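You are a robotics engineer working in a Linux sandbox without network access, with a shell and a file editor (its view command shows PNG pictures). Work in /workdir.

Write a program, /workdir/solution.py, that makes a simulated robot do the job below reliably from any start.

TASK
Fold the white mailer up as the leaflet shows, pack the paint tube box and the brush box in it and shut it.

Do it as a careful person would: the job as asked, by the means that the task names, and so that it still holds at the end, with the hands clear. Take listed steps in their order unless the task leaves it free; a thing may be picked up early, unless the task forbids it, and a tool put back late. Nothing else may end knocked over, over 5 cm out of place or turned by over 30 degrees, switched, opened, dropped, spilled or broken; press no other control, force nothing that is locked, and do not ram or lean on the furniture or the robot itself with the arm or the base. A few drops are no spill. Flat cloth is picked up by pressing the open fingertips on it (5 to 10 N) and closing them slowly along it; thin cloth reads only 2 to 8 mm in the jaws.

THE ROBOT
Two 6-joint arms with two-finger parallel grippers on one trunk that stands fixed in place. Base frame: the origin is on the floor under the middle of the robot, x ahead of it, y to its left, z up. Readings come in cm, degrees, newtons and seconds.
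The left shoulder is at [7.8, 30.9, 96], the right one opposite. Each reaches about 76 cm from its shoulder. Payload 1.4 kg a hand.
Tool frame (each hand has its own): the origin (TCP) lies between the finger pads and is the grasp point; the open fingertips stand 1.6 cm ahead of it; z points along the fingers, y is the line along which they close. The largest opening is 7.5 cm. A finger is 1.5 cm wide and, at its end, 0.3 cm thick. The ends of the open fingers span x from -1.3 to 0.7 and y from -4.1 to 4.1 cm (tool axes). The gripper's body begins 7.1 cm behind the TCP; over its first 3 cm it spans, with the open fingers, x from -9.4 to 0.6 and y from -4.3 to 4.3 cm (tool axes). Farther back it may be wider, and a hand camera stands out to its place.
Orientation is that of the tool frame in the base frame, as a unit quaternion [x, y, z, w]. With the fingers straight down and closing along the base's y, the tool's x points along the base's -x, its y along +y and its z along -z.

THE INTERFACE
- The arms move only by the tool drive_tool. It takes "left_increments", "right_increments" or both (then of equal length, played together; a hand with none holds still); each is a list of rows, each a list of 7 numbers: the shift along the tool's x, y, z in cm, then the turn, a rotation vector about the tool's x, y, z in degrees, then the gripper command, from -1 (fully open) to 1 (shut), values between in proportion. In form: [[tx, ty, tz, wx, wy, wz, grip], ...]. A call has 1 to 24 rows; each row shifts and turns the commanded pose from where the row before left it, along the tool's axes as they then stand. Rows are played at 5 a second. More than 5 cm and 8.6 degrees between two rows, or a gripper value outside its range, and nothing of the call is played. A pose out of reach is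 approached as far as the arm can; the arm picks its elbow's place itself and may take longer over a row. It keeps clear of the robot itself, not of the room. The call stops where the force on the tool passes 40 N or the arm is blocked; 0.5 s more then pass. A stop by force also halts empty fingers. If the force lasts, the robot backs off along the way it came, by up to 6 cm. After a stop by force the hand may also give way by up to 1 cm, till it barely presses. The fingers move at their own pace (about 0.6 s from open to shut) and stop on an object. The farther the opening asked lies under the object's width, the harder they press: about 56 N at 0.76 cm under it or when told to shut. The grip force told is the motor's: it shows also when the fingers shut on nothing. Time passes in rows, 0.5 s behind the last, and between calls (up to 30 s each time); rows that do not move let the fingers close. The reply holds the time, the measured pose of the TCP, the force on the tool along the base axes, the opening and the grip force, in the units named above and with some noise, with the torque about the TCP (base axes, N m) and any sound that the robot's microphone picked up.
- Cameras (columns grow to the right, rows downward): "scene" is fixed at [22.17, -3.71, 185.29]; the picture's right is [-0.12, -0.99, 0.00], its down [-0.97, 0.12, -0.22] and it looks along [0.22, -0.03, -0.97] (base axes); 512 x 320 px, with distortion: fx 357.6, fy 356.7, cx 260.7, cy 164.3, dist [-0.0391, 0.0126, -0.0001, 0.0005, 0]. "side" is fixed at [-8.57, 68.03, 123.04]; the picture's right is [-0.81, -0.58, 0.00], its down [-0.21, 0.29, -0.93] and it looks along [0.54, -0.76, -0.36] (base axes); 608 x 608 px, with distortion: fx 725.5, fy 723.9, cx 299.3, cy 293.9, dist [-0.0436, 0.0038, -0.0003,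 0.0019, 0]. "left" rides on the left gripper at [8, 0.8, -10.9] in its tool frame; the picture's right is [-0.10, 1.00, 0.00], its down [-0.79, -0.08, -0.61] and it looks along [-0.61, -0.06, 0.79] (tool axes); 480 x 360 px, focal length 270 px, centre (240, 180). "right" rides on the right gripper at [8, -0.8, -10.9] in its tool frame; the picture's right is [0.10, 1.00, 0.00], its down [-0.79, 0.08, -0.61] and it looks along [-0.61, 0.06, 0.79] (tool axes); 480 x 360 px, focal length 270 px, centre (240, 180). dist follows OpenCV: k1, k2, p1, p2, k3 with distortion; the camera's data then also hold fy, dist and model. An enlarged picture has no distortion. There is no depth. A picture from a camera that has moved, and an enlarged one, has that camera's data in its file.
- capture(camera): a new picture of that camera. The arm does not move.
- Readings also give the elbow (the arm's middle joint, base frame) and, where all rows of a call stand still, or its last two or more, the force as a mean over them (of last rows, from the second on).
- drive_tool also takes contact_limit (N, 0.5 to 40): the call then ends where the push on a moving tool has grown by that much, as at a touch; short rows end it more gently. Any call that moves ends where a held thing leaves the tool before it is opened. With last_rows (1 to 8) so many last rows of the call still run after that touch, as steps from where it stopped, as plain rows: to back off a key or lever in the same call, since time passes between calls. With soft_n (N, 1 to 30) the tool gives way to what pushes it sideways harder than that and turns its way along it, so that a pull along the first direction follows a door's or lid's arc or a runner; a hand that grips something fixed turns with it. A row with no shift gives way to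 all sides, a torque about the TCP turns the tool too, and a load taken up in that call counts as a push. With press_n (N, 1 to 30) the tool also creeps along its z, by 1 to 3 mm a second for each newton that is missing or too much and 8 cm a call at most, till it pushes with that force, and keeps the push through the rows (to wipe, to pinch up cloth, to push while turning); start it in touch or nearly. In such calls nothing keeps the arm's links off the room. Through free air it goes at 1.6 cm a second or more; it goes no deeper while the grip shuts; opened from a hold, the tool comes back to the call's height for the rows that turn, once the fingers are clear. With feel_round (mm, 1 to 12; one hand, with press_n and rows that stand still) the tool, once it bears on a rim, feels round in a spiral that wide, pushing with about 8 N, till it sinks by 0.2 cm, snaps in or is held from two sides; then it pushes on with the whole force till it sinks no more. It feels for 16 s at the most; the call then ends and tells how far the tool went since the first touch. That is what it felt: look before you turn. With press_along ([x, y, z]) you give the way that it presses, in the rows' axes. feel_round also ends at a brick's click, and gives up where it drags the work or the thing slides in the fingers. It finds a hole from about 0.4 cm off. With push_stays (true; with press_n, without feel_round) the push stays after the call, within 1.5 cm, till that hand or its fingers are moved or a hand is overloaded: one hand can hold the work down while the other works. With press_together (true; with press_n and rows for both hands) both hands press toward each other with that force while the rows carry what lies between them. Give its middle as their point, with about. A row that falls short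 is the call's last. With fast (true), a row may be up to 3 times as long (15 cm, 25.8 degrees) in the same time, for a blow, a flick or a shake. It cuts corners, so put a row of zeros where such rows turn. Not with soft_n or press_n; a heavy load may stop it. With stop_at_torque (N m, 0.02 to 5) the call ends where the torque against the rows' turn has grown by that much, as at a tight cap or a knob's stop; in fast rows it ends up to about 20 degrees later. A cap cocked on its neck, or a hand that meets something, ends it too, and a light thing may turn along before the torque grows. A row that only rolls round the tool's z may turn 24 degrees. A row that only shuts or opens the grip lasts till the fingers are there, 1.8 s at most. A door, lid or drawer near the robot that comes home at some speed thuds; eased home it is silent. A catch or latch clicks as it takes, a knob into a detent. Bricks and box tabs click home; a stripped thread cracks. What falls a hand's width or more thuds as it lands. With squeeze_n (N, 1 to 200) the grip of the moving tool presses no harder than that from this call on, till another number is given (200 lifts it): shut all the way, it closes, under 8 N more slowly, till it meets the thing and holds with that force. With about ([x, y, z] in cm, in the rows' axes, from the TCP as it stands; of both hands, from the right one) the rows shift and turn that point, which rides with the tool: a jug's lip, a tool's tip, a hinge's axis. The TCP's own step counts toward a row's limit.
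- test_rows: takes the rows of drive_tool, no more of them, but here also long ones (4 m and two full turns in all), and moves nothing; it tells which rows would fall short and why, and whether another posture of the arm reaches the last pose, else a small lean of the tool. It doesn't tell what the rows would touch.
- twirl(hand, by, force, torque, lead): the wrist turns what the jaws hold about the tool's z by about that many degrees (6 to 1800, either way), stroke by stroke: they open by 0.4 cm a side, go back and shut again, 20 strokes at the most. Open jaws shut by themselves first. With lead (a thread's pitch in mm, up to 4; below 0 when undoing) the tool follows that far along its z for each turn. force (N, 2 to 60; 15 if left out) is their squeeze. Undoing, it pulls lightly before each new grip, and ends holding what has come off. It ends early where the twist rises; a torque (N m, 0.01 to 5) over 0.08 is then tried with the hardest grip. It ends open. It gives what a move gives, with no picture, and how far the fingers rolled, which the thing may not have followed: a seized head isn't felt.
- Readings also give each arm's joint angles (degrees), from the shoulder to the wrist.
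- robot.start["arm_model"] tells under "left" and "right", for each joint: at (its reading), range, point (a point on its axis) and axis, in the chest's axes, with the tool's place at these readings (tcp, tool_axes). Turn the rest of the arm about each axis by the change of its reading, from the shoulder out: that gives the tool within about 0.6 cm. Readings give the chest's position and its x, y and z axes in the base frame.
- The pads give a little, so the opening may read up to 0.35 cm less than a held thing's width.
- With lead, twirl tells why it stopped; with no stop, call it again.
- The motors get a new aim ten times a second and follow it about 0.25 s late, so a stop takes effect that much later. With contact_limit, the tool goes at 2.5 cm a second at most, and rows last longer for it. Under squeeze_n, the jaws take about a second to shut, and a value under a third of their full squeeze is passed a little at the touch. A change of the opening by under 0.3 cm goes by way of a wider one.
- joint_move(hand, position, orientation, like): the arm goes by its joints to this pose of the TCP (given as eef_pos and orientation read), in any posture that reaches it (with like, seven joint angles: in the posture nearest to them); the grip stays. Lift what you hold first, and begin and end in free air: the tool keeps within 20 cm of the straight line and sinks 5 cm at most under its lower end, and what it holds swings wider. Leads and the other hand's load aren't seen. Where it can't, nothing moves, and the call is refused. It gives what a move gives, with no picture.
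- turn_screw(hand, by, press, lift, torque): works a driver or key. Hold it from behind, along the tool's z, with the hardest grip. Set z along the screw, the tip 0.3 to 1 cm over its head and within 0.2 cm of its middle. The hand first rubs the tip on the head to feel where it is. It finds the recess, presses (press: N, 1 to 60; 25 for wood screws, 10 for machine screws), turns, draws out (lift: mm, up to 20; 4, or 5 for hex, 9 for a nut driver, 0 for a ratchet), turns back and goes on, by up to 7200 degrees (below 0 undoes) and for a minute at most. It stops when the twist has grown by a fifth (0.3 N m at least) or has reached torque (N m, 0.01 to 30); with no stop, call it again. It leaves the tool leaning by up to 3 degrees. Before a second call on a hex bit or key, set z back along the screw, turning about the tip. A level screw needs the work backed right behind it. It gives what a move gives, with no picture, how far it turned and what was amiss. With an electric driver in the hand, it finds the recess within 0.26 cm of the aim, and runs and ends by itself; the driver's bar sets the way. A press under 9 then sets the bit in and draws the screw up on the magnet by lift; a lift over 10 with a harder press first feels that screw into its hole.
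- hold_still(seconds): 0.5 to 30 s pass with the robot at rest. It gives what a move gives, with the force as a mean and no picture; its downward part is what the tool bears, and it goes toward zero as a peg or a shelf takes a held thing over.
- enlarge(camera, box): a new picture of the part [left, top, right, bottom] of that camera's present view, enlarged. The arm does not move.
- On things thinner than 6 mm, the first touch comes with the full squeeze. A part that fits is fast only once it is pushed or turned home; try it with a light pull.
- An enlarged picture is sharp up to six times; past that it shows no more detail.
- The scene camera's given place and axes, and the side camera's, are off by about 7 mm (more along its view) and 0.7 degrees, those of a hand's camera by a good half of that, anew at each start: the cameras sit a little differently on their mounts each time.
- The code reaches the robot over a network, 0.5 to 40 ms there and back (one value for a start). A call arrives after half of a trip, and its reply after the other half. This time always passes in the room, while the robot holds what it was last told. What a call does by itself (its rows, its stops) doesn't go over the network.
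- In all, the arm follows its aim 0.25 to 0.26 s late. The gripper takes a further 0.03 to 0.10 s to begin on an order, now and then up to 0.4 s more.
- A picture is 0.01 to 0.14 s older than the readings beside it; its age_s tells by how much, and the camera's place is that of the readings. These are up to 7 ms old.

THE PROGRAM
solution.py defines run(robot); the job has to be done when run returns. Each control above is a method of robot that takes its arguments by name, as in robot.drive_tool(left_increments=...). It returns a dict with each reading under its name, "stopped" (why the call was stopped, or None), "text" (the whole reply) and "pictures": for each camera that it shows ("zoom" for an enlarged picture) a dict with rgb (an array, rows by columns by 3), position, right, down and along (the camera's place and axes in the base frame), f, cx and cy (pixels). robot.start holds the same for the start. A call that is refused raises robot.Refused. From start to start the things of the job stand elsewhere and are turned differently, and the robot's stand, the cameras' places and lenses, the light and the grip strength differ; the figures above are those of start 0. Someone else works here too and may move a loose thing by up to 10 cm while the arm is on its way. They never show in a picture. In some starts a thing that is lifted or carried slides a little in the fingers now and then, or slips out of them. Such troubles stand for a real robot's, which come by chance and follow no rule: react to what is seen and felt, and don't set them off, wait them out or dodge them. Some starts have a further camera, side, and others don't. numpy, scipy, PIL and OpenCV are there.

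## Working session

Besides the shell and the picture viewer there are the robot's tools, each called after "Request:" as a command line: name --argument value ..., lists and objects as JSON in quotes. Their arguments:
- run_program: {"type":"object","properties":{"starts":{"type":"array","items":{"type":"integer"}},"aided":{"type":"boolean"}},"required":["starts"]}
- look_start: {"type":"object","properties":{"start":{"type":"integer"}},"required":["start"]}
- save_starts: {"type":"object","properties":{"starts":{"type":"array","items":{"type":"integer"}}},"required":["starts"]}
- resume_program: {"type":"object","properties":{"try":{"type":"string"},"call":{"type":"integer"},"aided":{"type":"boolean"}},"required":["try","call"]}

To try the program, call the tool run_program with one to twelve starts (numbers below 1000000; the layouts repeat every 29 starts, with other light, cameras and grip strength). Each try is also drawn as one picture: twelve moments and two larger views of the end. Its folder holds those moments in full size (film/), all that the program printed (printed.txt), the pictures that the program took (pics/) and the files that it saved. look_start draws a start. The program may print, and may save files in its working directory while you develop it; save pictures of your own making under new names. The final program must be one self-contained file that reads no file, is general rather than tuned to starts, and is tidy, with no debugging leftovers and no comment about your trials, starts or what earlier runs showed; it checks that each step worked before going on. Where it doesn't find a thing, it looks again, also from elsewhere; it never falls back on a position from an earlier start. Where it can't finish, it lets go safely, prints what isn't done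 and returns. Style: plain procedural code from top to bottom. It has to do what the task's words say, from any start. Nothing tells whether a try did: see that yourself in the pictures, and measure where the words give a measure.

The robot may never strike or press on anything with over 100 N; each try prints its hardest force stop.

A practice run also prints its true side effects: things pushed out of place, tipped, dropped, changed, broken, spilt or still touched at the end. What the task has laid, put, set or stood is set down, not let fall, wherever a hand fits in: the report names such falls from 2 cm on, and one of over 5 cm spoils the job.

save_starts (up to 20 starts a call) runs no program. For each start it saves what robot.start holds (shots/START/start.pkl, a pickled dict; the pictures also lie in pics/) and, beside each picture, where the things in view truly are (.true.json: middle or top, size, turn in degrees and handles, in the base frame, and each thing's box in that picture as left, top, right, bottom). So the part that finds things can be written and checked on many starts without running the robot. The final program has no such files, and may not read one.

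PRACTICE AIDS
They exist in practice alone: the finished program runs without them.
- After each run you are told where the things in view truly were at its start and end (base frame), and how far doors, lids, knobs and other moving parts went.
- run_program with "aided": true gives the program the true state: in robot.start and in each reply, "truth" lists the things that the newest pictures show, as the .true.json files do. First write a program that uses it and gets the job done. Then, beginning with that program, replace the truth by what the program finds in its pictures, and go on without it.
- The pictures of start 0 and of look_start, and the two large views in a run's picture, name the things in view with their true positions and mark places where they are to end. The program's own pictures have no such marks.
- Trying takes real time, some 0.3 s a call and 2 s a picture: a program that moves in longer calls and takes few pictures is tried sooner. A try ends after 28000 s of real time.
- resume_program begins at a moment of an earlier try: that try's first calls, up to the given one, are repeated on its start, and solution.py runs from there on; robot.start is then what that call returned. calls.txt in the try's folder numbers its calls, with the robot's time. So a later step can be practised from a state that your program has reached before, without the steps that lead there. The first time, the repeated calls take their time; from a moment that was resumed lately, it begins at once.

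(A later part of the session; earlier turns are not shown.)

```bash
cd /workdir; cat src/s8.py
```

```text
def about(t,point,turn,shift=Z3):
    o,Rb=S['box']; c=o+Rb@np.array(point,float); Q=rot(Rb@np.array(turn,float)); return (c+Q@(t[0]-c)+Rb@np.array(shift,float),Q@t[1],*t[2:])
def by(t,*shift): return about(t,Z3,Z3,shift)
def back_off(t,d,g=None): return (t[0]-d*t[1][:,2],t[1],t[2] if g is None else gap(g),Z3)
def polar(side,r,a,v,off=0):
    a=np.radians(a); return np.array([side*(4.4+r*np.cos(a)+off*np.sin(a)),v,.15+r*np.sin(a)-off*np.cos(a)])
def axes(panel,**ang): return place({**S['ang'],**ang})[panel][0].T
def on(panel,u,v,off=0,**ang):
    R,t=place({**S['ang'],**ang})[panel]; return R@[u,v,off]+t
def retake(h):
    p,R=tob(*now(h)); q,Q=S['grip']; d=np.arctan2(np.cross(Q[:,1],R[:,1])[2],Q[:2,1]@R[:2,1])
    S['grip']=(np.array([q[0] if q[2]>8 else p[0],p[1],q[2]]),rot([0,0,np.degrees(d)])@Q)
def sides():
    s=S['s']; return s,HANDS[::s][0],HANDS[::s][1]
def key(name,h): return name+h[0].upper()
def flank(s,lean,fwd): return ori(-90*s,lean,180)@rot([0,-fwd,0])
def plane(t,a,lean,flip=1):
    l=np.radians(lean); t,a=np.array(t,float),np.array(a,float); return frame(-np.sin(l)*t-np.cos(l)*a,x=flip*(np.cos(l)*t-np.sin(l)*a))
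def upw(side,a): a=np.radians(a); return np.array([side*np.cos(a),0,np.sin(a)])
def tangent(side,a,T=1): a=np.radians(a); return T*np.array([-side*np.sin(a),0,np.cos(a)])
def carry(x,y,yaw): S['box']=(np.array([x,y,74.]),rot([0,0,yaw]))
def wait(t): S['last']=S['robot'].hold_still(seconds=t); S['n']+=1
def jaws(h): return S['last'][h+'_finger_gap']
ITEMS={R_:('paint tube box',4.),L_:('brush box',3.)}
def grasp_size(h): return (1.2,ITEMS[h][1]-2.2) if S['item'][h][2] else (ITEMS[h][1],.55)
def item_pose(h,xy,az,lean,g,z=0): return (np.array([*xy,74+grasp_size(h)[1]+z]),ori(az,lean,az+180),g,Z3)
def fetch(h,lift,lean=None):
    for k in range(3):
        xy,az,_=S['item'][h]; wide=gap(grasp_size(h)[0]+3)
        tilt=lean or next((a for a in range(18,50,3) if min(room(h,*item_pose(h,xy,az,a,0,z)[:2]) for z in (0,8))>2),45)
        go(**{h:item_pose(h,xy,az,tilt,-1,7)},step=3.5,turn=8,squeeze_n=200); seen=find_item(h,'near')
        if np.linalg.norm(seen[0]-xy)<2 and abs(seen[1]-az)<20: break
    xy,az,_=seen; wide=gap(grasp_size(h)[0]+3)
    go(**{h:[item_pose(h,xy,az,tilt,wide,3.5),item_pose(h,xy,az,tilt,wide)]},n=3)
    go(**{h:(None,None,1)},n=5,squeeze_n=25); go(**{h:item_pose(h,xy,az,tilt,1,lift)}); return tilt
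def holds(h): return abs(jaws(h)-grasp_size(h)[0])<.4 or S.get('dry')
def lost(h):
    print('TEXT','ITEM LOST',h,jaws(h)); p,R=now(h); go(**{h:(np.array([*p[:2],max(p[2],85)]),R,-1,Z3)},squeeze_n=200); find_item(h,'lost')
def park():
    x0,y0=S['home'][:2]
    for h,y in ((L_,max(y0+34,35)),(R_,-36)):
        spot=np.array([np.clip(x0+14,50,54),y]); find_item(h,'first')
        for k in range(4):
            tilt=fetch(h,3.5)
            if holds(h): go(**{h:item_pose(h,spot,0,tilt,1,3.5)},step=3)
            if holds(h): break
            lost(h)
        else: raise RuntimeError('park')
        go(**{h:[item_pose(h,spot,0,tilt,1,.6),item_pose(h,spot,0,tilt,1)]},n=3); wide=gap(grasp_size(h)[0]+2.8)
        go(**{h:(None,None,wide)},n=3,squeeze_n=200); go(**{h:item_pose(h,spot,0,tilt,wide,8)}); S['item'][h]=(spot,0,S['item'][h][2]); print('parked',find_item(h,'parked'))
def pad(s,v,w,lean=8,fwd=-3,yaw=15,F=Z3,g=3,U=2.6,grip=None):
    R=rot([0,0,-s*yaw])@ori(-90*s,lean,180)@rot([0,-fwd,0]); return B(np.array([U,v*s,w])-s*R[:,1]*g/2+.6*R[:,0],R,gap(g) if grip is None else grip,F)
def scoop():
    ease=lambda h,*T:min(4,*(room(h,*t[:2]) for t in T)); low=.02
    S['s']=max((1,-1),key=lambda s:ease(HANDS[::s][0],pad(s,19.5,4),pad(s,19,0),pad(s,18.5,1.8,8,30),pad(s,14.8,.6,50,30,0))+.01*s*(S['home'][1]-2)); s,A,Bk=sides()
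    fwd={A:-3,Bk:max(range(-15,31,3),key=lambda f:ease(Bk,pad(-s,19.5,4,fwd=f),pad(-s,19,0,fwd=f))-.001*abs(f+3))}
    pads=lambda v,w,inward=0,down=0:{h:pad(t,v,w+.021*max(0,fwd[h]),fwd=fwd[h],F=[0,-inward*t,-down]) for h,t in SIDE.items()}; print('scoop side',s,fwd)
    for k in range(4):
        go(**pads(19.5,4),step=3.5,turn=8); measure('flat')
        go(**pads(19.3,.6)); go(**pads(19.1,low),step=.3,n=2); go(**pads(19.1,low,0,1.5),n=2); show('down')
        go(**pads(18.55,low,2.5,1),n=4); show('in')
        go(**{A:[pad(s,18.45,1.8,F=[0,-2.5*s,0]),pad(s,18.45,1.8,8,30,15,F=[0,-2.5*s,0]),pad(s,18.45,1.8,50,30,0,F=[0,-2.5*s,0])]},step=.6,turn=8)
        go(**{A:[pad(s,16,1.2,50,30,0,F=[0,-s,0]),pad(s,14.8,.6,50,30,0,F=[0,-s,0])]},step=.6)
        go(**{A:[pad(s,14.8,.6,50,30,0,g=g) for g in (2.4,1.8,1.2,.6)]+[pad(s,14.8,.6,50,30,0,g=.3,grip=1)]},n=2,hold=2); show('scooped',[A])
        go(**{Bk:[pads(19.5,2)[Bk],easy(Bk,pads(16,8)[Bk])]})
        if jaws(A)>.1 or S.get('dry'): break
        go(**{A:[pad(s,14.8,1.5,50,30,0),pad(s,17,6,50,30,0)]}); print('TEXT','SCOOP MISSED')
    else: raise RuntimeError('scoop')
    measure('held',**{key('inner',A):22,key('top',A):16}); S['grip']=tob(*now(A))
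def held(g=1): return B(*S['grip'],g,Z3)
def crease():
    s,A,Bk=sides(); x0=S['home'][0]
    carry(max(29.8,min(x0-2,max(38,x0-7.5))),2*s,0); go(**{A:by(held(),0,0,.2)})
    path=[about(held(),[4.4,0,0],[0,b,0],[0,0,-.3*b/45]) for b in np.linspace(0,45,5)]
    go(**{A:path},hold=8); go(**{A:path[::-1]}); go(**{Bk:B([-1.8,-7*s,8],ori(90*s,40,-90*s),gap(4),Z3)}); measure('down','back',back=11)
    go(**{Bk:[B([-1.8,-6*s,3]),B([-1.8,-6*s,.8])]}); go(**{Bk:B([-1.8,-6*s,.25],F=[0,0,-10])},n=4)
    t=by(held(gap(3)),0,0,.5); go(**{A:t},n=3); go(**{A:[by(t,0,5.5*s,.3),by(t,0,6*s,6)]}); S['ang'].update({key('inner',A):11,key('top',A):5})
def lifter(s,a,r,v,g,lean=50,fwd=0,T=0,drop=0,grip=None):
    z=flank(s,lean,fwd)[:,2]; R=frame(z,y=-s*tangent(1,a))
    off=.15+(6.73-v)*.83*np.cos(np.radians(a))+drop
    return B(polar(1,r,a,v*s,off)-s*R[:,1]*g/2,R,gap(g) if grip is None else grip,tangent(1,a,T))
def lid_up():
    s,A,Bk=sides(); S['ang']['back']=14
    at=lambda a,g,T=0,drop=0:lifter(s,a,14.7,5.3,g,50,15*max(0,1-(a-10)/40),T,drop)
    for k in range(3):
        a=S['ang']['back']-4; go(**{A:by(at(a,5),0,7*s,6)}); measure('free','back'); a=max(10,S['ang']['back']-4)
        go(**{A:[by(at(a,5,0,.3),0,5*s,0),at(a,5,0,.3)]})
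        go(**{A:[at(b,max(3,5-.07*(b-a)),1.5) for b in np.linspace(a,88,10)]})
        go(**{A:[lifter(s,90,13,4,3,52,0,1.5),lifter(s,90,11.2,1.5,3,55,0,1.5)]},step=.7)
        go(**{A:[lifter(s,90,11.2,1.5,g,55,0,1.5) for g in (2,1)]+[lifter(s,90,11.2,1.5,.3,55,0,1.5,0,1)]},n=2,hold=2); show('gripped',[A])
        if jaws(A)>.1 or S.get('dry'): break
        go(**{A:[lifter(s,60,11.2,1.5,1,55),lifter(s,40,12,14,1,55)]}); S['ang']['back']=42; print('TEXT','LID MISSED')
    else: raise RuntimeError('lid')
    S['grip']=(np.array([4.4,tipb(A)[1],tipb(A)[2]]),tob(*S[A]['aim'])[1])
    if S['box'][0][0]<36:
        go(**{A:lid_at(62,62)}); go(**{Bk:B([-1.8,-6*s,1.6],F=Z3)},n=3); carry(36.5,2*s,0)
        go(**{A:lid_at(62,62,z=.3),Bk:B([-1.8,-6*s,1.6])},step=1.5); go(**{A:lid_at(62,62),Bk:B([-1.8,-6*s,.25],F=[0,0,-10])},n=5); go(**{A:lid_at(90,90,[-1.5,0,0])})
    S['holder']=A; measure('gripped',back=88)
def lid_at(wall,lid,F=Z3,z=0):
    t=about(B(*S['grip'],1,F),[4.4,0,5.02],[0,90-lid,0]); return by(t,*(polar(1,4.87,wall,0)-[4.4,0,5.02-z]))
def hold_down(wall=88,lid=88,N=14,side=0): return lid_at(wall,lid,[-N*np.cos(np.radians(wall)),-side*S['s'],-N])
def regrip():
    s,A,Bk=sides(); t=(*now(A),gap(3.5),Z3)
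    for k in range(3):
        go(**{A:(None,None,None,Z3)},n=2)
        if jaws(A)>.1 or S.get('dry'): go(**{A:t},n=3)
        else: go(**{A:[back_off(t,7,0),back_off(t,7,6)]}); print('TEXT','LID LOST')
        S['holder']=None; measure('regrip','back','lid'); l=np.clip(S['ang']['back']+S['ang']['lid'],70,105); w=S['ang']['back']
        S['grip']=(np.array([4.4,1.5*s,11.2]),tob(*lifter(s,90,11.2,1.5,0,55)[:2])[1]); t=lid_at(w,l)
        go(**{A:(*t[:2],None,Z3)},n=3); go(**{A:[(*t[:2],gap(1.5),Z3),t]},n=2,hold=1); S['holder']=A
        if jaws(A)>.1 or S.get('dry'): return
    raise RuntimeError('regrip')
def slid():
    A=sides()[1]; d=tipb(A)[2]-tob(S[A]['aim'][0])[2]
    if (jaws(A)<.1 or abs(d)>.8) and not S.get('dry'): print('TEXT','SLID',d,jaws(A)); return True
def station(s,least=38.5): carry(max(np.clip(S['home'][0]+8,least,42),S['home'][0]-5.5),9*s,10*s)
def zfold():
    s,A,Bk=sides()
    go(**{A:lid_at(90,90,[-2,0,-7])},n=3); go(**{Bk:[B([-1.8,-6*s,1],F=Z3),B([-3,-12*s,8]),B([-2,-20*s,14],ori(90*s,40,-90*s),-1)]})
    for a,l in ((110,105),(130,120),(150,128),(168,130)):
        go(**{A:lid_at(a,l,tangent(1,a,3+(a-110)*.06)-(6-(a-110)*.08)*upw(1,a))},n=5)
    go(**{A:(None,None,None,S[A]['F']+[0,0,-2.5])},n=3); show('fold',[A]); wait(30); look('fold',A)
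    go(**{A:[lid_at(130,110),lid_at(95,92)]},n=3); go(**{A:lid_at(90,90,z=1.5)})
    station(s); go(**{A:[lid_at(90,90,z=1.5),lid_at(88,88)],Bk:B([-2,-18*s,11],ori(90*s,42,-90*s))}); S['ang'].update(back=85,lid=0); regrip()
def front_at(s,a,g,off=0,r=3,grip=None):
    return B(polar(-1,r,a,3*s)+off*tangent(-1,a),plane([0,s,0],upw(-1,a),42),gap(g) if grip is None else grip,Z3)
def front():
    s,A,Bk=sides(); s=-s
    for k in range(4):
        w=np.clip(S['ang']['back']-5,70,84); l=w-6
        t=front_at(s,45,6,1.5); go(**{A:[lid_at(88,88),lid_at(w,l,z=3.3)],Bk:[by(t,0,14*s,8),by(t,0,12*s,.5)]})
        go(**{Bk:t},step=1.3); look('entered',Bk)
        go(**{A:[lid_at(w,l,z=z) for z in (2,1,0)]+[hold_down(N=3)],Bk:[front_at(s,45,5,1),front_at(s,45,3.5,.4),front_at(s,45,1.5),front_at(s,45,.3,grip=1)]},n=3,hold=3); show('front')
        if not slid() and (jaws(Bk)>.1 or S.get('dry')): break
        t=front_at(s,45,4); go(**{Bk:[t,by(t,-1,12*s,1),by(t,0,14*s,8)]}); print('TEXT','FRONT MISSED'); regrip()
    else: raise RuntimeError('front')
    go(**{A:hold_down(),Bk:[front_at(s,a,.3,grip=1) for a in (55,65,75,85,95,100)]})
    go(**{Bk:[front_at(s,75,.3,grip=1),front_at(s,65,3),front_at(s,65,3,0,8)]},n=3); measure('creased','front','back',front=41,back=82)
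def shove(s,a,T=0):
    p=polar(-1,4.87,a,3*s,.5)-1.1*upw(-1,78) if a<78 else polar(-1,3.9,a,3*s,.4)
    return B(p,plane([0,s,0],upw(-1,78),32),1,tangent(-1,max(a-8,85),T))
def over():
    s,A,Bk=sides(); s=-s; a=S['ang']['front']; t=shove(s,a); T=4
    go(**{A:hold_down(),Bk:[by(t,-1.2,0,4),by(t,-1.2,0,0)]})
    go(**{Bk:[shove(s,a,3) for a in np.linspace(a,90,4)]},n=2); aim=90; trail=''
    for k in range(12):
        p=tipb(Bk); a=np.degrees(np.arctan2(p[2]-.15,-4.4-p[0]))%360+6; T=np.clip(T+.1*(aim-a),2,12); trail+='(%.0f r%.1f T%.0f)'%(a,np.hypot(p[2]-.15,p[0]+4.4),T)
        if a>143 or T>9.5: break
        aim=min(a+15,154); go(**{Bk:shove(s,aim,T)},n=2)
    print(trail); wait(10); look('over',A)
    go(**{Bk:[shove(s,130,3),shove(s,100,1),shove(s,70),by(shove(s,70),0,3*s,5)]},n=3); measure('front','front','back',front=86,back=88,fearL=-10,fearR=-10)
def wrap(h,o,t,n,a,lean,flip,push=1.2,lead=0,low=0,r=2.6,pinch=2):
    o,t,n,a=[np.array(x,float) for x in (o,t,n,a)]; R=plane(t,a,lean,flip)
    def P(T,N,g,f=0,fade=0,back=0,grip=None): return B(o+T*t+(N-g/2)*n-back*R[:,2]-fade*low*a,rot(np.cross(n,a)*lead*fade)@R,gap(g) if grip is None else grip,f*unit(T*n-N*t))
    go(**{h:[P(r,-2,0,0,1,6),P(r,-2,0,0,1)]},turn=8)
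    go(**{h:[P(T,N,0,push,1) for T,N in ((r,-.3),(.9*r,.43*r),(.6*r,.78*r))]},n=2)
    go(**{h:[P(1.3,2.2,.55*min(j,8),push,max(0,1-j/8),0,gap(.55*(j-1))) for j in range(1,10)]})
    for T,N,g in ((1.3,2.2,4.4),(.4,2.5,3.8),(-.8,2.6,2.8)):
        if T<1: go(**{h:P(T,N,g,push)},n=3)
        push=np.clip(push+servo(h,a,.4,2)@unit(T*n-N*t),.5,4.5)
    go(**{h:[P(-1.7,2.6,2.7,.6*push),P(-2.6,2.5,2.55),P(-2.6,1.6,1.7),P(-2.6,.8,.9),P(-2.6,.6,.6,grip=1)]},n=2,hold=pinch); show('pinched',[h])
    ok=jaws(h)>.33 or S.get('dry')
    go(**{h:[P(-2.6,1.7,1.7),P(-2.6,2.7,2.7),P(-.6,2.9,2.9),P(1,2.8,3.3),P(3,2.6,4.4,0,0,5)]},n=2)
    return ok
def ear(h,side):
    s=SIDE[h]; name=key('fear' if side<0 else 'bear',h)
    for k in range(3):
        wall=S['ang']['front' if side<0 else 'back']
        ok=wrap(h,polar(side,2.5,wall,8*s),[0,s,0],tangent(side,wall),upw(side,wall),*((48,1,1.6,18,1,2.9) if side<0 else (42,-1,1.1)))
        measure(name,name,'front','back',**{name:92 if ok else 20})
        if S['ang'][name]>75: return
        print('TEXT','EAR MISSED')
    raise RuntimeError('ear')
def fear():
    s,A,Bk=sides(); go(**{A:hold_down()}); ear(Bk,-1)
def bear():
    s,A,Bk=sides(); go(**{A:hold_down(88,84),Bk:[B([-2,-18*s,12]),B([2,-18*s,10],flank(-s,45,0))]},turn=8); S['ang']['back']=88; ear(Bk,1)
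def roller(s,v,w,lean,g,F=Z3,grip=None,fwd=39,u=.2):
    R=flank(s,lean,fwd); return B(np.array([u,v*s,w])+s*R[:,1]*g/2,R,gap(g) if grip is None else grip,F)
def roll(h):
    s=SIDE[h]; tilt=-3 if S['grip'][0][2]>8 else 0; arc=lambda a,r=8.3:(8.3+r*np.cos(np.radians(a))+.45*np.sin(np.radians(a)),.15+r*np.sin(np.radians(a))-.45*np.cos(np.radians(a)))
    go(**{h:[roller(s,*arc(a),l,0,fwd=f) for a,l,f in ((15,50,15),(30,48,20),(45,42,26),(60,35,33),(75,25,38),(90,18,39))]},n=2)
    go(**{h:[roller(s,v,w,l,g,F) for v,w,l,g,F in ((7.4,8.1,18,2,[0,-2*s,0]),(5.8,7.3,18,4,[0,-1.5*s,-1]),(4.7,5.6,18,5.1,[0,0,-2]))]},n=3)
    go(**{h:[roller(s,4.6,4,12,4.9,[0,0,-2.5]),roller(s,5.1,2.3,0,4.1,[0,.5*s,-1])]},n=3)
    for k,(squeeze,push) in enumerate(((8,10),(8,14),(5,10),(12,18),(8,14),(4,10))):
        r=go(**{h:[roller(s,6.3,2.3,tilt,2.5),roller(s,7.1,2.4,tilt/3,1.5),roller(s,7.5,2.5,2,.95,grip=1)]},n=3,hold=2,squeeze_n=200); show('pinched',[h])
        if k==0 and jaws(h)<.55 and not S.get('dry'):
            go(**{h:[roller(s,6.3,2.5,0,3),roller(s,6.3,8,10,3),roller(s,14,9,35,1,fwd=25)]},n=3); return False
        if jaws(h)<1.15 and 'click' not in r:
            o,Rb=S['box']; S['box']=(o+Rb@[0,tipb(h)[1]-7.95*s,0],Rb); retake(S['holder'])
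            r=go(**{h:[roller(s,7.5,1.5,0,.95,[0,0,-push],grip=1)]},n=4,hold=2,squeeze_n=squeeze); show('dragged',[h])
        w=tipb(h)[2]; r+=go(**{h:roller(s,7.5,min(w,2.5),0,.95,grip=1)},n=3)
        if 'click' in r or S.get('dry'): break
        look('unclicked',h); print('TEXT','NO CLICK',jaws(h))
        r=go(**{h:[roller(s,6.9,w,0,1.9),roller(s,6.3,2.3,tilt,3)]},n=3,hold=10,squeeze_n=200); look('opened',h)
        if 'click' in r: break
    else: raise RuntimeError('click')
    S['ang'].update({key('outer',h):90,key('top',h):82,key('inner',h):98,key('fear',h):90,key('bear',h):90}); return True
def side(raised,lowered):
    s,A,Bk=sides(); s=-s; under=lambda v,w=.7:roller(s,v,w,50,0,fwd=15)
    for k in range(3):
        go(**{A:raised(),Bk:[under(20.5,8),under(20.5)]},turn=8)
        go(**{Bk:under(16.6)},step=1); go(**{A:lowered()[0]},hold=1)
        if slid() and S['grip'][0][2]>8: regrip()
        go(**{A:lowered()[-1]},n=3); measure('under','front','back',**{key('outer',Bk):5,key('top',Bk):5,key('inner',Bk):8 if S['ang'].get(key('inner',Bk)) else 4}); go(**{A:lowered()[-1]},n=2)
        if roll(Bk): return
        print('TEXT','SIDE MISSED')
    raise RuntimeError('side')
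def side1(): side(lambda:[lid_at(88,88),about(lid_at(80,76,z=2.7),[0,0,2.7],[-4*S['s'],0,0])],lambda:[hold_down(88,88,3),hold_down(89,88,16,1)])
def wall_at(z=0,N=0,side=0): return by(B(*S['grip'],1,[0,-side*S['s'],-N]),0,0,z)
def swap():
    s,A,Bk=sides()
    go(**{Bk:[roller(-s,7.1,2,0,1.8),roller(-s,7.1,1.8,2,1.8,fwd=48,u=1.3),roller(-s,7.5,1.8,3,.95,grip=1,fwd=48,u=1.3)]},n=3,hold=4,squeeze_n=30)
    t=lid_at(88,88); go(**{A:t},n=2); go(**{A:(None,None,gap(3))},n=2); go(**{A:[back_off(t,10,3),B([-2,19*s,12],plane([0,s,0],[0,0,1],48))]}); S['holder']=None; measure('swapped','front','back')
    S['s']=-s; s,A,Bk=sides(); S['grip']=(tipb(A),tob(*S[A]['aim'])[1]); S['holder']=A
    go(**{A:wall_at(1.2)}); station(s,41); go(**{A:[wall_at(1.2),wall_at(0,8)],Bk:B([-2,-19*s,12])}); measure('station2')
def ears2():
    s,A,Bk=sides(); ear(Bk,-1); go(**{Bk:[B([-2,-18*s,12]),B([2,-18*s,10],flank(-s,45,0))]},turn=8); ear(Bk,1)
def side2(): side(lambda:about(wall_at(2.2),[0,7.5*S['s'],2.2],[-1.5*S['s'],0,0]),lambda:[wall_at(0,3),wall_at(0,13,1.5)])
def pack():
    s,A,Bk=sides()
    go(**{Bk:[roller(-s,7.1,1.8,0,1.8),roller(-s,7.1,8,0,1.8),roller(-s,20,12,15,3)]},n=3,squeeze_n=200)
    go(**{A:wall_at(1)}); carry(max(40,S['home'][0]-6),0,0); go(**{A:[wall_at(1),wall_at(0,1)]}); t=wall_at(); t=(*t[:2],gap(1.9),Z3)
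    S['holder']=None; go(**{A:t},n=3,squeeze_n=200); go(**{A:[by(t,0,0,7),roller(s,20,12,15,3)]}); measure('tray')
    for h,u,tilt in ((L_,1.5,8),(R_,-1.3,0)):
        s=SIDE[h]
        def at(v,z,g=1,F=Z3): w=grasp_size(h)[1]+.3+z; return B([u-np.sin(np.radians(tilt))*w*.5,v*s,w],rot([0,-tilt,0])@ori(-90*s,24,90*s),g,F)
        for k in range(4):
            fetch(h,4,24)
            if holds(h): go(**{h:[at(22,4.5),at(15,7.5),at(0,7.5)]},step=3,turn=8)
            if holds(h): break
            lost(h)
        else: raise RuntimeError('pack')
        measure('carried'+h[0]); wide=gap(grasp_size(h)[0]+.8); v=0 if S.get('dry') else s*(tipb(h)[1]-tob(np.array(thing(ITEMS[h][0])['centre']))[1]); print('in hand',v)
        go(**{h:[at(v,6),at(v,.6)]},step=1.5); go(**{h:at(v,0,1,[0,0,-1.5])},n=3); show('set',[h])
        go(**{h:at(v,.1,wide)},n=4,squeeze_n=200); go(**{h:[at(v,7,wide),at(16,9,wide)]},step=2)
    measure('packed'); print([(t['name'],tob(np.array(t['centre'])),t.get('tilt')) for t in S['tr'] if t['name'].endswith('box')])
def top_grip(h,g,F=Z3,grip=None):
    s=SIDE[h]; return B(on('lid',16.3,1*s),plane([0,s,0],axes('lid')[0],32),gap(g) if grip is None else grip,F)
def wings():
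    S['ang']['lid']=3
    for h,other in ((R_,L_),(L_,R_)):
        s=SIDE[h]; name=key('wing',h); ready=B([5,17*s,14],plane([0,s,0],[0,0,1],62),1,Z3)
        go(**{other:[by(top_grip(other,5),0,-8*s,8),back_off(top_grip(other,5),7)],h:ready},turn=8); measure('lid','lid','back')
        go(**{other:top_grip(other,5)}); go(**{other:[top_grip(other,2),top_grip(other,.3,Z3,1)]},n=3,hold=1)
        go(**{other:top_grip(other,.3,[0,1.5*s,-11],1)},n=2); show('top',[other])
        for k in range(3):
            measure('held','lid','back',name); along,across,normal=axes('lid')
            measure(name,name,'lid',**{name:98 if wrap(h,on('lid',13.6,7.27*s),[0,s,0],normal,along,65,1,1.8) else 20})
            if S['ang'][name]>86: break
            print('TEXT','WING MISSED')
        else: raise RuntimeError('wing')
        go(**{other:top_grip(other,.3,Z3,1)},n=2)
        if h==L_: carry(max(40.5,S['home'][0]-7.5),7,-7); go(**{h:rim(h,9,9),other:top_grip(other,.3,Z3,1)},step=1)
        go(**{other:[top_grip(other,4),back_off(top_grip(other,4),8)]},n=3)
def rim(h,out=0,up=0,N=0,g=1.1):
    s=SIDE[h]; return roller(s,7.85+out-(g-1.1)/2,5.2+up,35,g,[0,0,-N],fwd=20,u=-1)
def tuck_grip(h,lid,tuck,g=None,N=0):
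    s=SIDE[h]; return B(on('tuck',20,2*s,lid=lid,tuck=tuck),plane([0,s,0],axes('tuck',lid=lid,tuck=tuck)[0],42),1 if g is None else gap(g),[0,0,-N])
def tuck():
    A,Bk=L_,R_
    go(**{A:rim(A,3,3),Bk:back_off(tuck_grip(Bk,3,0,5),5)},turn=8); measure('rim','lid','back','wingL','wingR')
    l=S['ang']['lid']; go(**{A:[rim(A,1.5,.4),rim(A,0,.4),rim(A,0,0,9)],Bk:tuck_grip(Bk,l,0,5)},n=3); show('rim',[A])
    go(**{Bk:[tuck_grip(Bk,l,0,2),tuck_grip(Bk,l,0)]},n=3,hold=1); show('tuck',[Bk])
    go(**{Bk:[tuck_grip(Bk,l,t,None,N) for l,t,N in ((-6,25,1),(-15,50,3),(-24,75,4),(-32,100,5),(-33,112,5.5))]},n=2,hold=2); show('bent',[Bk]); look('bent',A)
    go(**{Bk:[tuck_grip(Bk,-10,80,None,2),tuck_grip(Bk,28,52),tuck_grip(Bk,11,54)]},n=3); t=tuck_grip(Bk,11,54,3)
    go(**{Bk:[t,back_off(t,6),by(back_off(t,6),0,-3,3)]},n=3); measure('bent','lid','tuck','back',lid=10,tuck=54)
def series(T): return {h:[t[h] for t in T] for h in T[0]}
def astride(h,p,b,g,F=Z3,lean=50):
    b=np.radians(b); R=plane([0,SIDE[h],0],[-np.sin(b),0,np.cos(b)],lean)
    return B(np.array(p,float)+g/2*np.array([np.cos(b),0,np.sin(b)])-.6*R[:,0],R,gap(g) if g else 1,F)
def fork(lid,tuck,r2=2,N=0,T=0,loose=0):
    p=on('tuck',20.6,3,-.15-loose,lid=lid,tuck=tuck); d=on('lid',17.8-r2,3,-.15-loose,lid=lid)-p; along,_,normal=axes('lid',lid=lid)
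    return astride(R_,p,max(-42,np.degrees(np.arctan2(d[2],d[0]))),np.linalg.norm(d),T*normal-N*along,54)
def forked():
    p,R=tob(*now(R_)); y=R[:,1]*np.sign(R[0,1]+R[2,1]*.5)*jaws(R_)/2; p=p+.6*R[:,0]; slope=lambda d:np.degrees(np.arctan2(-d[0],d[2])+.15/np.hypot(d[0],d[2]))
    a=slope(p+y-on('lid',9.3,0)); lid=a+90-S['ang']['back']; return lid,(slope(p-y-on('lid',17.8,0,lid=lid))-a)%360
def press(lid,b,g,F=Z3): return astride(R_,on('lid',15.8,2.5,-.15,lid=lid)-g*upw(1,b),b,g,F,54)
def backstop(off=0,F=0): return B(on('back',9.3,4.6)+[.55+off,0,-.9],rot([0,0,-6])@plane([0,1,0],upw(1,86),40,-1),1,[-F,0,0])
def close():
    A,Bk=L_,R_
    for k in range(3):
        l,t=S['ang']['lid'],S['ang']['tuck']
        if k==0:
            T=fork(l+3,t,1.2,0,0,.8); go(**{Bk:[by(T,-.5,-3,3.5),T]},turn=8); T=fork(l+6,t,1.3,.5); S['ang']['back']=91
            go(**{Bk:[T,fork(19,70,1.7,2.2),fork(25,85,2,3.7)]},n=3); show('knee %s'%np.array(forked()),[Bk]); look('knee',A)
            go(**{A:rim(A,0,.2,0,2.2)},n=3); aim=25
            go(**{A:[rim(A,1.8,1.6,0,2.2),by(backstop(2),-1.5,10,3),by(backstop(2),0,5,1)]},turn=8); measure('knee',lid=20,tuck=95); go(**{A:[backstop(1.5),backstop(.3)]})
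        else:
            T=fork(l,t,2,0,0,.8); go(**{A:[by(backstop(2),0,5,1),backstop(1.5),backstop(.3)],Bk:[by(T,-.5,-3,3.5),T]},turn=8); aim=l-3
            go(**{A:backstop(),Bk:[fork(l,t,2,1),fork(aim,max(t,72),2,2.5,-1),fork(aim,max(t,88),2,4,-1.5)]},n=3); show('knee %s'%np.array(forked()),[Bk]); look('knee',A)
        N,T=4.4,.8-1.5*(k>0)
        for i in range(10):
            l,t=forked()
            if S.get('dry'): l,t=aim,112
            if aim>71 and t>100: break
            T=np.clip(T+.1*np.clip(aim-l-2,-12,10),-2,4); N=np.clip(N+.06*np.clip(114-t,-15,12),3,8); aim=l+(13 if t>100 or i==0 else 3)
            if aim>67: aim=73
            go(**{A:backstop(.1),Bk:fork(aim,104 if i else 98,2,N,T)},n=3)
            show('fork aim %.0f N %.1f T %.1f %s'%(aim,N,T,np.array(forked())),[Bk]); look('closing',A)
        go(**{Bk:[press(73,25,3.3,[2,0,-4.5]),press(76,4,3.8,[1,0,-5]),press(80,0,5.6,[0,0,-5])]},n=3); look('handed',A)
        go(**{Bk:press(91,0,5.6,[0,0,-8])},n=4,hold=2); show('closed'); measure('closed','lid','front',lid=91,tuck=89)
        if S['ang']['lid']>88:
            go(**{A:backstop(.1),Bk:[press(91,0,6.2,[0,0,-7]),press(91,18,6.2,[0,0,-7])]},n=3)
            go(**{A:[backstop(),backstop(0,2),backstop(0,4.5)],Bk:[press(91,20,4.6,[1,0,-7]),press(91,22,3.5,[3,0,-7]),press(91,24,2.8,[5,0,-7])]},n=3,hold=2); show('squared'); look('squared',*HANDS); wait(12)
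        T=press(91,0,5.6); go(**{A:[backstop(.1),backstop(1.5),by(backstop(2),0,8,8)],Bk:[press(91,14,5.6,[0,0,-4]),press(91,0,5.6,[0,0,-2]),by(T,0,0,1)]},n=3)
        go(**{Bk:[by(T,0,-1,6),by(T,0,-8,9)]},n=3); wait(10)
        measure('shut','lid','front','back','tuck')
        if S['ang']['lid']>86 or S.get('dry'): break
        print('TEXT','NOT SHUT')
    wait(30); look('end','scene',*HANDS)
STAGES=[start,park,scoop,crease,lid_up,zfold,front,over,fear,bear,side1,swap,ears2,side2,pack,wings,tuck,close]
```

```bash
cd /workdir; cat src/kin.py src/vis0.py; cat tools/dry.py; cat tools/meas.py tools/ov.py; cat l.sh c.sh
```

```text
LIM=np.array([[-148,173],[-88,118],[2,175],[-88,88],[2,178],[-118,118]],float)
def ik(h,p,R):
    s=1 if h=='left' else -1
    W=np.asarray(p,float)-4.45*R[:,0]-16.62*R[:,2]-[6,30*s,96]
    yaw=np.arctan2(W[1],W[0]); e=np.array([np.cos(yaw),np.sin(yaw),0]); n=np.array([-e[1],e[0],0])
    z=R[:,2]; a=np.arctan2(z@e,z[2])%(2*np.pi); d=np.sin(a)*e+[0,0,np.cos(a)]
    r,hh=(W-7.4*d)@e-2.0,(W-7.4*d)[2]
    L=np.hypot(r,hh); c=(L*L-26.4**2-25.22**2)/(2*26.4*25.22)
    el=np.arccos(np.clip(c,-1,1))
    q2=np.arctan2(r,hh)-np.arctan2(25.22*np.sin(el),26.4+25.22*np.cos(el))
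    q4=np.degrees(el)+13.77; q2=np.degrees(q2)
    x0=np.cross(n,d); q7=np.degrees(np.arctan2(R[:,0]@np.cross(z,x0),R[:,0]@x0))
    q=np.array([-s*np.degrees(yaw),q2,q4,np.degrees(a)-q2-q4,90+s*np.degrees(np.arcsin(z@n)),-s*q7])
    m=min((q-LIM[:,0]).min(),(LIM[:,1]-q).min(),(51.62-L)*10)
    return q,m
def fk(h,q):
    s=1 if h=='left' else -1
    yaw=np.radians(-s*q[0]); e=np.array([np.cos(yaw),np.sin(yaw),0]); n=np.array([-e[1],e[0],0])
    way=lambda a:np.sin(np.radians(a))*e+[0,0,np.cos(np.radians(a))]
    d=way(q[1]+q[2]+q[3]); W=np.array([6,30*s,96])+2*e+26.4*way(q[1])+25.22*way(q[1]+q[2]-13.77)+7.4*d
    b=np.radians(s*(q[4]-90)); z=np.cos(b)*d+np.sin(b)*n
    x=rot(-s*q[5]*z)@np.cross(n,d); R=np.stack([x,np.cross(z,x),z],1)
    return W+4.45*x+16.62*z,R
from scipy.optimize import least_squares
def mirror(P): return [(u,-v) for u,v in P[::-1]]
def both(P): return P+mirror(P)
EAR=[(4.75,8.0),(4.75,11.55),(5.15,11.95),(7.5,11.95),(8.95,9.45),(9.02,8.0)]
PANELS={'floor':(None,None,None,both([(-4.4,8.3),(4.4,8.3)])),
 'front':('floor',(-4.4,0),(0,1),both([(-8.2,0.2),(-8.5,0.8),(-9.27,1.08),(-9.27,8.0),(-4.4,8.0)])),
 'back':('floor',(4.4,0),(0,-1),both([(4.4,8.0),(9.3,8.0)])),
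 'lid':('back',(9.3,0),(0,-1),both([(9.3,7.27),(17.8,7.27)])),
 'tuck':('lid',(17.8,0),(0,-1),both([(17.8,6.73),(19.9,6.73),(20.7,6.6),(21.4,6.1),(21.9,5.4),(22.05,4.6)]))}
for _s,_n in ((1,'L'),(-1,'R')):
    _f=(lambda P:P) if _s>0 else mirror
    PANELS['fear'+_n]=('front',(0,8.0*_s),(_s,0),_f([(-u,v) for u,v in EAR[::-1]]))
    PANELS['bear'+_n]=('back',(0,8.0*_s),(_s,0),_f(EAR))
    PANELS['outer'+_n]=('floor',(0,8.3*_s),(_s,0),_f([(-4.4,8.3),(-4.53,9.0),(-4.53,13.25),(4.53,13.25),(4.53,9.0),(4.4,8.3)]))
    PANELS['top'+_n]=('outer'+_n,(0,13.25*_s),(_s,0),_f([(-4.12,13.25),(-4.1,13.9),(4.1,13.9),(4.12,13.25)]))
    PANELS['inner'+_n]=('top'+_n,(0,13.9*_s),(_s,0),_f([(-4.1,13.9),(-3.8,18.55),(-1.1,18.55),(-0.85,18.85),(0.85,18.85),(1.1,18.55),(3.8,18.55),(4.1,13.9)]))
    PANELS['wing'+_n]=('lid',(0,7.27*_s),(_s,0),_f([(9.55,7.27),(9.62,7.75),(9.95,8.5),(10.5,9.25),(11.2,9.95),(12.1,10.6),(13.1,11.2),(15.7,11.2),(17.05,7.27)]))
SLOTS=[[(-1.08,7.88),(-1.08,7.42),(1.08,7.42),(1.08,7.88)]]
SLOTS.append(mirror(SLOTS[0]))
def place(ang):
    T={'floor':(np.eye(3),np.array([0,0,.15]))}
    for k,(par,pt,ax,_) in PANELS.items():
        if par:
            R,t=T[par]; Q=rot(np.array([*ax,0.])*ang.get(k,0)); c=np.array([*pt,0.])
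            T[k]=(R@Q,t+R@(c-Q@c))
    return T
def inside(P,q):
    P=np.array(P); a=P[:,None]; b=np.roll(P,-1,0)[:,None]
    cr=(a[...,1]>q[:,1])!=(b[...,1]>q[:,1])
    x=a[...,0]+(q[:,1]-a[...,1])*(b[...,0]-a[...,0])/np.where(cr,b[...,1]-a[...,1],1)
    return (cr&(q[:,0]<x)).sum(0)%2==1
def samples(step=0.35):
    out={}
    for k,(par,_,_,P) in PANELS.items():
        rows=[]
        for Q in [P]+(SLOTS if par is None else []):
            Q=np.array(Q,float)
            for a,b in zip(Q,np.roll(Q,-1,0)):
                L=np.linalg.norm(b-a); d=(b-a)/L; n=max(1,int(L/step))
                for t in (np.arange(n)+.5)/n:
                    if L>1.2 and min(t,1-t)*L<.2: continue
                    rows.append([*(a+t*(b-a)),-d[1],d[0]])
        rows=np.array(rows); free=np.ones(len(rows),bool)
        for k2 in PANELS:
            if k2!=k and (PANELS[k2][0]==k or par==k2): free&=~inside(PANELS[k2][3],rows[:,:2]+.05*rows[:,2:])
        out[k]=rows[free]
    return out
EDGES=samples()
def seen_edges(ang,eye,names=None):
    T=place(ang); P=[];N=[];K=[];F=[]
    for k in names or PANELS:
        R,t=T[k]; e=EDGES[k]
        if not len(e): continue
        face=.15*np.sign((R.T@(eye-t))[2])
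        f=np.c_[e[:,:2],np.full(len(e),face)]; p=f@R.T+t; ok=np.ones(len(e),bool)
        for k2 in PANELS:
            if k2==k: continue
            R2,t2=T[k2]; a=R2.T@(eye-t2); b=(p-t2)@R2
            for w in (-.14,.14):
                s=(w-a[2])/(b[:,2]-a[2]+1e-9)
                ok&=~((s>0)&(s<.995)&inside(PANELS[k2][3],(a+s[:,None]*(b-a))[:,:2]))
        P.append(p[ok]);N.append(np.c_[e[ok,2:],np.zeros(ok.sum())]@R.T);K+=[k]*ok.sum();F.append(f[ok])
    return np.vstack(P),np.vstack(N),np.array(K),np.vstack(F)
def grab(im,q):
    return cv2.remap(im,(q[...,0]-.5).astype(np.float32),(q[...,1]-.5).astype(np.float32),cv2.INTER_LINEAR,borderMode=cv2.BORDER_CONSTANT,borderValue=np.nan)
def cam_in(c,o,Rb):
    d=dict(c); d['position']=Rb.T@(c['position']-o)
    for k in ('right','down','along'): d[k]=Rb.T@c[k]
    return d
def nudged(c,x,piv):
    Q=rot(x[3:6]); d=dict(c); d['position']=piv+Q@(c['position']-piv)+x[:3]
    for k in ('right','down','along'): d[k]=Q@c[k]
    return d
def fit_cam(c,ang,piv,names=None,ranges=(30,20,12,8,5,3,3),prior=(1,1,1,4,4,4),x0=None):
    im=c['rgb'].astype(np.float32); g=cv2.GaussianBlur(im[...,0]*.6+im[...,2]*.4,(0,0),.7)
    white=np.percentile(g,97)
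    x=np.zeros(6) if x0 is None else np.array(x0,float)
    for r in ranges:
        cc=nudged(c,x,piv); P,N,K,_=seen_edges(ang,cc['position'],names)
        ok=(P-cc['position'])@cc['along']>2; P,N=P[ok],N[ok]
        q=proj(cc,P); t=proj(cc,P+.05*np.cross(N,[0,0,1])+1e-4)-q; n=proj(cc,P+.05*N)-q
        n=np.c_[-t[:,1],t[:,0]]*np.sign(-t[:,1]*n[:,0]+t[:,0]*n[:,1])[:,None]; n/=np.linalg.norm(n,axis=1)[:,None]
        s=np.arange(-r-2,r+2.01,.5); pr=grab(g,q[:,None]+s[None,:,None]*n[:,None])
        d=np.nan_to_num(pr[:,:-4]-pr[:,4:]); d*=np.nan_to_num(pr[:,:-4])>.6*white
        d=np.minimum(d,1e3)*(1-.5*np.abs(s[2:-2])/r)
        j=d.argmax(1).clip(1,d.shape[1]-2); i=np.arange(len(j)); best=d[i,j]
        off=s[2:-2][j]+.25*(d[i,j-1]-d[i,j+1])/(d[i,j-1]+d[i,j+1]-2*best-1e-6)
        ok=(best>.08*white)&(np.abs(off)<r)&(np.nan_to_num(pr[i,np.minimum(j+9,len(s)-1)])>.33*white)|(best>.1*white)&(r<6)&(np.abs(off)<r)&(np.nan_to_num(pr[:,-1])>.3*white)
        P,n,m=P[ok],n[ok],(q+off[:,None]*n)[ok]
        sc=max(.5,r/6)
        def res(x):
            e=((proj(nudged(c,x,piv),P)-m)*n).sum(1)/sc
            return np.r_[e/np.sqrt(1+np.abs(e))*.5,x/np.array(prior)]
        x=least_squares(res,x,max_nfev=15).x
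    e=((proj(nudged(c,x,piv),P)-m)*n).sum(1)
    return x,nudged(c,x,piv),(len(e),float(np.mean(np.abs(e)<1)),float(np.median(np.abs(e)))),m
def draw(c,ang,up=2,pts=None):
    im=cv2.resize(c['rgb'],None,fx=up,fy=up,interpolation=cv2.INTER_CUBIC)
    P=seen_edges(ang,c['position'])[0]; P=P[(P-c['position'])@c['along']>2]
    for q in proj(c,P): cv2.circle(im,(int(q[0]*up),int(q[1]*up)),1,(255,0,0),-1)
    if pts is not None:
        for q in pts: cv2.circle(im,(int(q[0]*up),int(q[1]*up)),1,(0,0,255),-1)
    return im
def apexes(c,p,R):
    g=c['rgb'][...,1].astype(np.float32); out=[]
    for y in (-3.85,3.85):
        q=proj(c,p+R@[.6,y,1.3]); x0,y0=int(q[0])-30,int(q[1])-30
        w=cv2.resize(g[y0:y0+70,x0:x0+60],None,fx=5,fy=5,interpolation=cv2.INTER_CUBIC)
        th=(np.percentile(w[-60:],20)+np.percentile(w[:100],25))/2
        for it in range(3):
            n,lab=cv2.connectedComponents((w<th).astype(np.uint8))
            k=np.bincount(lab[-1],minlength=n); k[0]=0; r,cc=np.nonzero(lab==k.argmax())
            top=r.min(); col=cc[r<top+8].mean()
            if top<25 or k.max()==0: return None
            th=(np.percentile(w[top-25:top+10,max(0,int(col)-25):int(col)+25],35)+np.median(w[r[r<top+40],cc[r<top+40]]))/2
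        out.append([x0+(col+.5)/5,y0+top/5])
    return np.array(out)
APEX=np.array([.6,3.86,1.3])
def mount(c,p,R):
    m=apexes(c,p,R)
    if m is None: return None
    P=p+(APEX*[[1,-1,1],[1,1,1]])@R.T
    s=least_squares(lambda x:(proj(c,P-R@x)-m).ravel(),np.zeros(3))
    return s.x,np.abs(s.fun).max()
# dry run of solution.py against a kinematic stand-in: reach, hand-hand, trunk, table, leaflet, item clearances per call
import sys
exec(open('/workdir/tools/geo.py').read())
LEAF=json.load(open('/workdir/tools/leaf.json')); LEAF['2']=[77,-18,71,24]
def where():
    f=sys._getframe()
    while f and not (f.f_back and f.f_back.f_code.co_name=='run'): f=f.f_back
    return '%s:%d'%(f.f_code.co_name,f.f_lineno-f.f_code.co_firstlineno)
class Fake:
    class Refused(Exception): pass
    def __init__(s,n):
        s.start=pickle.load(open(f'/workdir/shots/{n}/start.pkl','rb')); s.start['truth']=json.load(open(f'/workdir/shots/{n}/pics/000_scene.true.json'))['things']
        s.P={h:[np.array(s.start[h+'_eef_pos']),Rot.from_quat(s.start[h+'_orientation']).as_matrix(),7.5] for h in HANDS}; s.n=0; s.id=n; s.out={}; s.rows=0
    def reply(s):
        r={'stopped':None,'text':'','truth':s.start['truth'],'clock':0}
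        for h,(p,R,g) in s.P.items(): r.update({h+'_eef_pos':p,h+'_orientation':Rot.from_matrix(R).as_quat(),h+'_finger_gap':g,h+'_wrist_force':np.zeros(3),h+'_grip_force':0})
        return r
    def note(s,k,v,lim,*info):
        w=where()
        if v<lim and v<s.out.get((w,k),(99,))[0]: s.out[w,k]=(round(float(v),1),*info)
    def drive_tool(s,**kw):
        s.n+=1; N=max(len(kw.get(h+'_increments',[])) for h in HANDS); s.rows+=N; st=where().split(':')[0]
        for i in range(N):
            for h in HANDS:
                if h+'_increments' in kw:
                    r=np.array(kw[h+'_increments'][i]); p,R,g=s.P[h]; assert np.linalg.norm(r[:3])<=5 and np.linalg.norm(r[3:6])<=8.6,r
                    s.P[h]=[p+R@r[:3],R@rot(r[3:6]),round((1-r[6])*3.75)]
                    q,m=ik(h,*s.P[h][:2]); s.note('reach',m,3,h[0],q.round().astype(int).tolist())
                    if (N-1-i)%2: continue
                    s.note('body',hand_body(h,*s.P[h]),1.5,h[0]); s.note('table',hand_table(h,*s.P[h]),.4,h[0])
                    X=s.P[h][0]+hand_geo(h,s.P[h][2])[0][::3]@s.P[h][1].T; W=seg_of(h,*s.P[h][:2])
                    a,b,c,d=LEAF[str(s.id)]; t=unit([c-a,d-b,0]); n=np.array([t[1],-t[0],0]); n=-n*np.cos(.61)+[0,0,np.sin(.61)]
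                    for Y,rad in ((X,0),(W,3.6)):
                        e=Y-[a,b,74]; l=e@t; s.note('leaf',np.hypot(np.maximum(e@n,0),np.maximum(np.maximum(-l,l-43),0)).min()-rad,1.5,h[0],rad)
                    if st not in ('start','park','pack','tuck','wings','close','wings_in'):
                        for xy,az,_ in s.G['S']['item'].values(): s.note('item',(np.abs(X-[*xy,76])-[6,.6,2]).max(1).min(),2,h[0])
            if (N-1-i)%2==0 and np.linalg.norm(s.P['left'][0]-s.P['right'][0])<30: s.note('hh',*(lambda d:(d[0],1.5,d[1]))(hand_hand(s.P['left'],s.P['right'])))
        return s.reply()
    def hold_still(s,**k): s.n+=1; return s.reply()
    def capture(s,camera): s.n+=1; return dict(s.reply(),pictures={camera:s.start['pictures'][camera]})
if __name__=='__main__':
  for n in sys.argv[1:] or ['0']:
    G={}; exec(open('/workdir/solution.py').read(),G); G['print']=lambda *a,**k:None; G['KP']=1e9; G['RESUME']=None; G['S']['dry']=0; tb=G['true_box']; G['true_box']=lambda:(tb(),G['S'].update(dry=1)); G['checkpoint']=lambda n:None; G['trace']=lambda *a:None
    F=Fake(int(n)); F.G=G; G['run'](F); print('start',n,G['S']['home'][:2],'rows',F.rows,'calls',F.n)
    for (w,k),v in F.out.items(): print('  ',w,k,*v)
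def meas(D):
    V=[tinted(seated(D['V'][k])) for k in ('scene',*HANDS)]
    pose=sweep(V[0],D['box'],D['ang'],4,9,.5)
    sp=[.6,.6,.15,1.2,1.2,1.5]+[8 if k in D['free'] else 5 if k.split()[-1] in('outer','top','inner') and D['ang'].get(k,0)<45 else 2.5 for k in HINGES]
    return fit(V,pose,D['ang'],sp,[[.05,.05,.05,.02,.02,.02]]+[[.15,.15,.15,.5,.5,.5]]*2)
# offline vision harness on old-format dumps
import pickle,glob,sys,os,time
for f in ('a_base','b_model','c_views'): exec(open(f'/workdir/fin/{f}.py').read())
np.set_printoptions(precision=2,suppress=True,linewidth=200)
OLD={'front':'front','back':'back','lid':'lid','tuck':'tuck'}; TN={'front wall':'front','back wall':'back','lid':'lid','tuck flap':'tuck'}
for n,w in (('L','left'),('R','right')):
    for a,b,c in (('fear','front ear','front ear'),('bear','back ear','back ear'),('outer','outer','outer wall'),('top','top','wall top'),('inner','inner','inner wall'),('wing','wing','lid wing')): OLD[a+n]=w+' '+b; TN[w+' '+c]=w+' '+b
def setq(h,q,gap):
    p,R=forward(h,q); S['last'].update({h+'_eef_pos':p,h+'_orientation':Rotation.from_matrix(R).as_quat(),h+'_finger_gap':gap})
def ld(path):
    D=pickle.load(open(path,'rb')); S['last']={}
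    for h in HANDS:
        H=D['hands'][h]; S[h]=dict(errors=H['cal'],mount=H['mount'] if H['mount'] is not None else ZERO); setq(h,H['q'],H['gap'])
    D['V']={}
    for n,c in list(D['C'].items())+([('first',D['scene'])] if 'scene' in D else []):
        c['rgb']=cv2.imdecode(c['rgb'],1)
        if 'hand' in c: h=c['hand']; setq(h,c['q'],D['hands'][h]['gap'])
        D['V'][n]=as_view(c.get('hand','scene'),c)
    t=[t for t in D['truth'] if t['name']=='white mailer']
    D['tbox']=(np.array([*t[0]['centre'][:2],74]),rot([0,0,t[0]['yaw']+90])) if t else None
    D['ang']={OLD[k]:v for k,v in D['ang'].items()}; D['free']=[OLD[k] for k in D.get('free',[])]
    D['tang']={TN[t['name'][13:]]:t['now'] for t in D['truth'] if t['name'][13:] in TN and 'now' in t}
    return D
def save(name,ims,cols=2):
    h=max(i.shape[0] for i in ims); w=max(i.shape[1] for i in ims); cols=min(cols,len(ims))
    M=np.full((h*((len(ims)+cols-1)//cols),w*cols,3),255,np.uint8)
    for k,i in enumerate(ims): M[k//cols*h:k//cols*h+i.shape[0],k%cols*w:k%cols*w+i.shape[1]]=i
    cv2.imwrite('/workdir/v/'+name+'.png',M[:,:,::-1])
def draw(view,pose,ang):
    im=view['rgb'].copy(); m=view['free']<.5; im[m]=im[m]*.7+np.array([0,0,70])
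    rims,faces,_=mailer(pose,ang); keep,nn,px,ac,size=outline(view,rims,faces)
    if len(keep):
        off=edge_offsets(view,px,ac,.2/size+1.5)
        for q,o in zip(px,off): cv2.circle(im,(int(q[0]),int(q[1])),1,(255,0,0) if np.isnan(o) else (255,255,0),-1)
    return im
def prep(run):
    S['tints']={}; S['scene error']=np.zeros(6)
    home=ld(glob.glob(run+'/d*_start.pkl')[0])['box']
    D=ld(glob.glob(run+'/d*_flat.pkl')[0]); hands={h:S[h] for h in HANDS}
    D=ld(glob.glob(run+'/d*_start.pkl')[0]); S.update(hands); v=seated(D['V']['scene']); learn_tint([v])
    r=fit([tinted(v)],home,{},np.zeros(22),[[.7,.7,1,.7,.7,.7]]); S['scene error']=r[2][0]
    D=ld(glob.glob(run+'/d*_calib.pkl')[0]); S.update(hands)
    for h in HANDS: learn_tint([seated(D['V'][h+k]) for k in '012'])
    return r
#!/bin/bash
# l.sh RUN_start FROM TO : log between stages, shortened
sed -n "/== $2 /,/== ${3:-zzz} /p" runs/$1/log.txt | grep -v "out of reach\|no way" | sed -E "s/ (L|R)(${4:-in|top|out|be|fe})=[-0-9]+//g; s/tuck flap/tuck/; s/ 74\.[12]//" | cut -c1-${5:-150}
#!/bin/bash
# c.sh RUN lines starts... : first closing attempt, short
r=$1; n=$2; shift; shift
for s in $@; do echo "=== $s"; ./l.sh ${r}_start$s tuck zzz "in|top|out|be|fe" 200| sed -E 's/ [LR]wing=[0-9]*//g; s/back=9[12] //; s/ t0$//; s/ r tip \[[^]]*\]//; s/ +/ /g' | grep -v "l tip\|^== \|STOP" | awk '/^[0-9]+ (fork|knee \[)/{printf "%s | ",$0;next}{print}' | head -$n; done
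```

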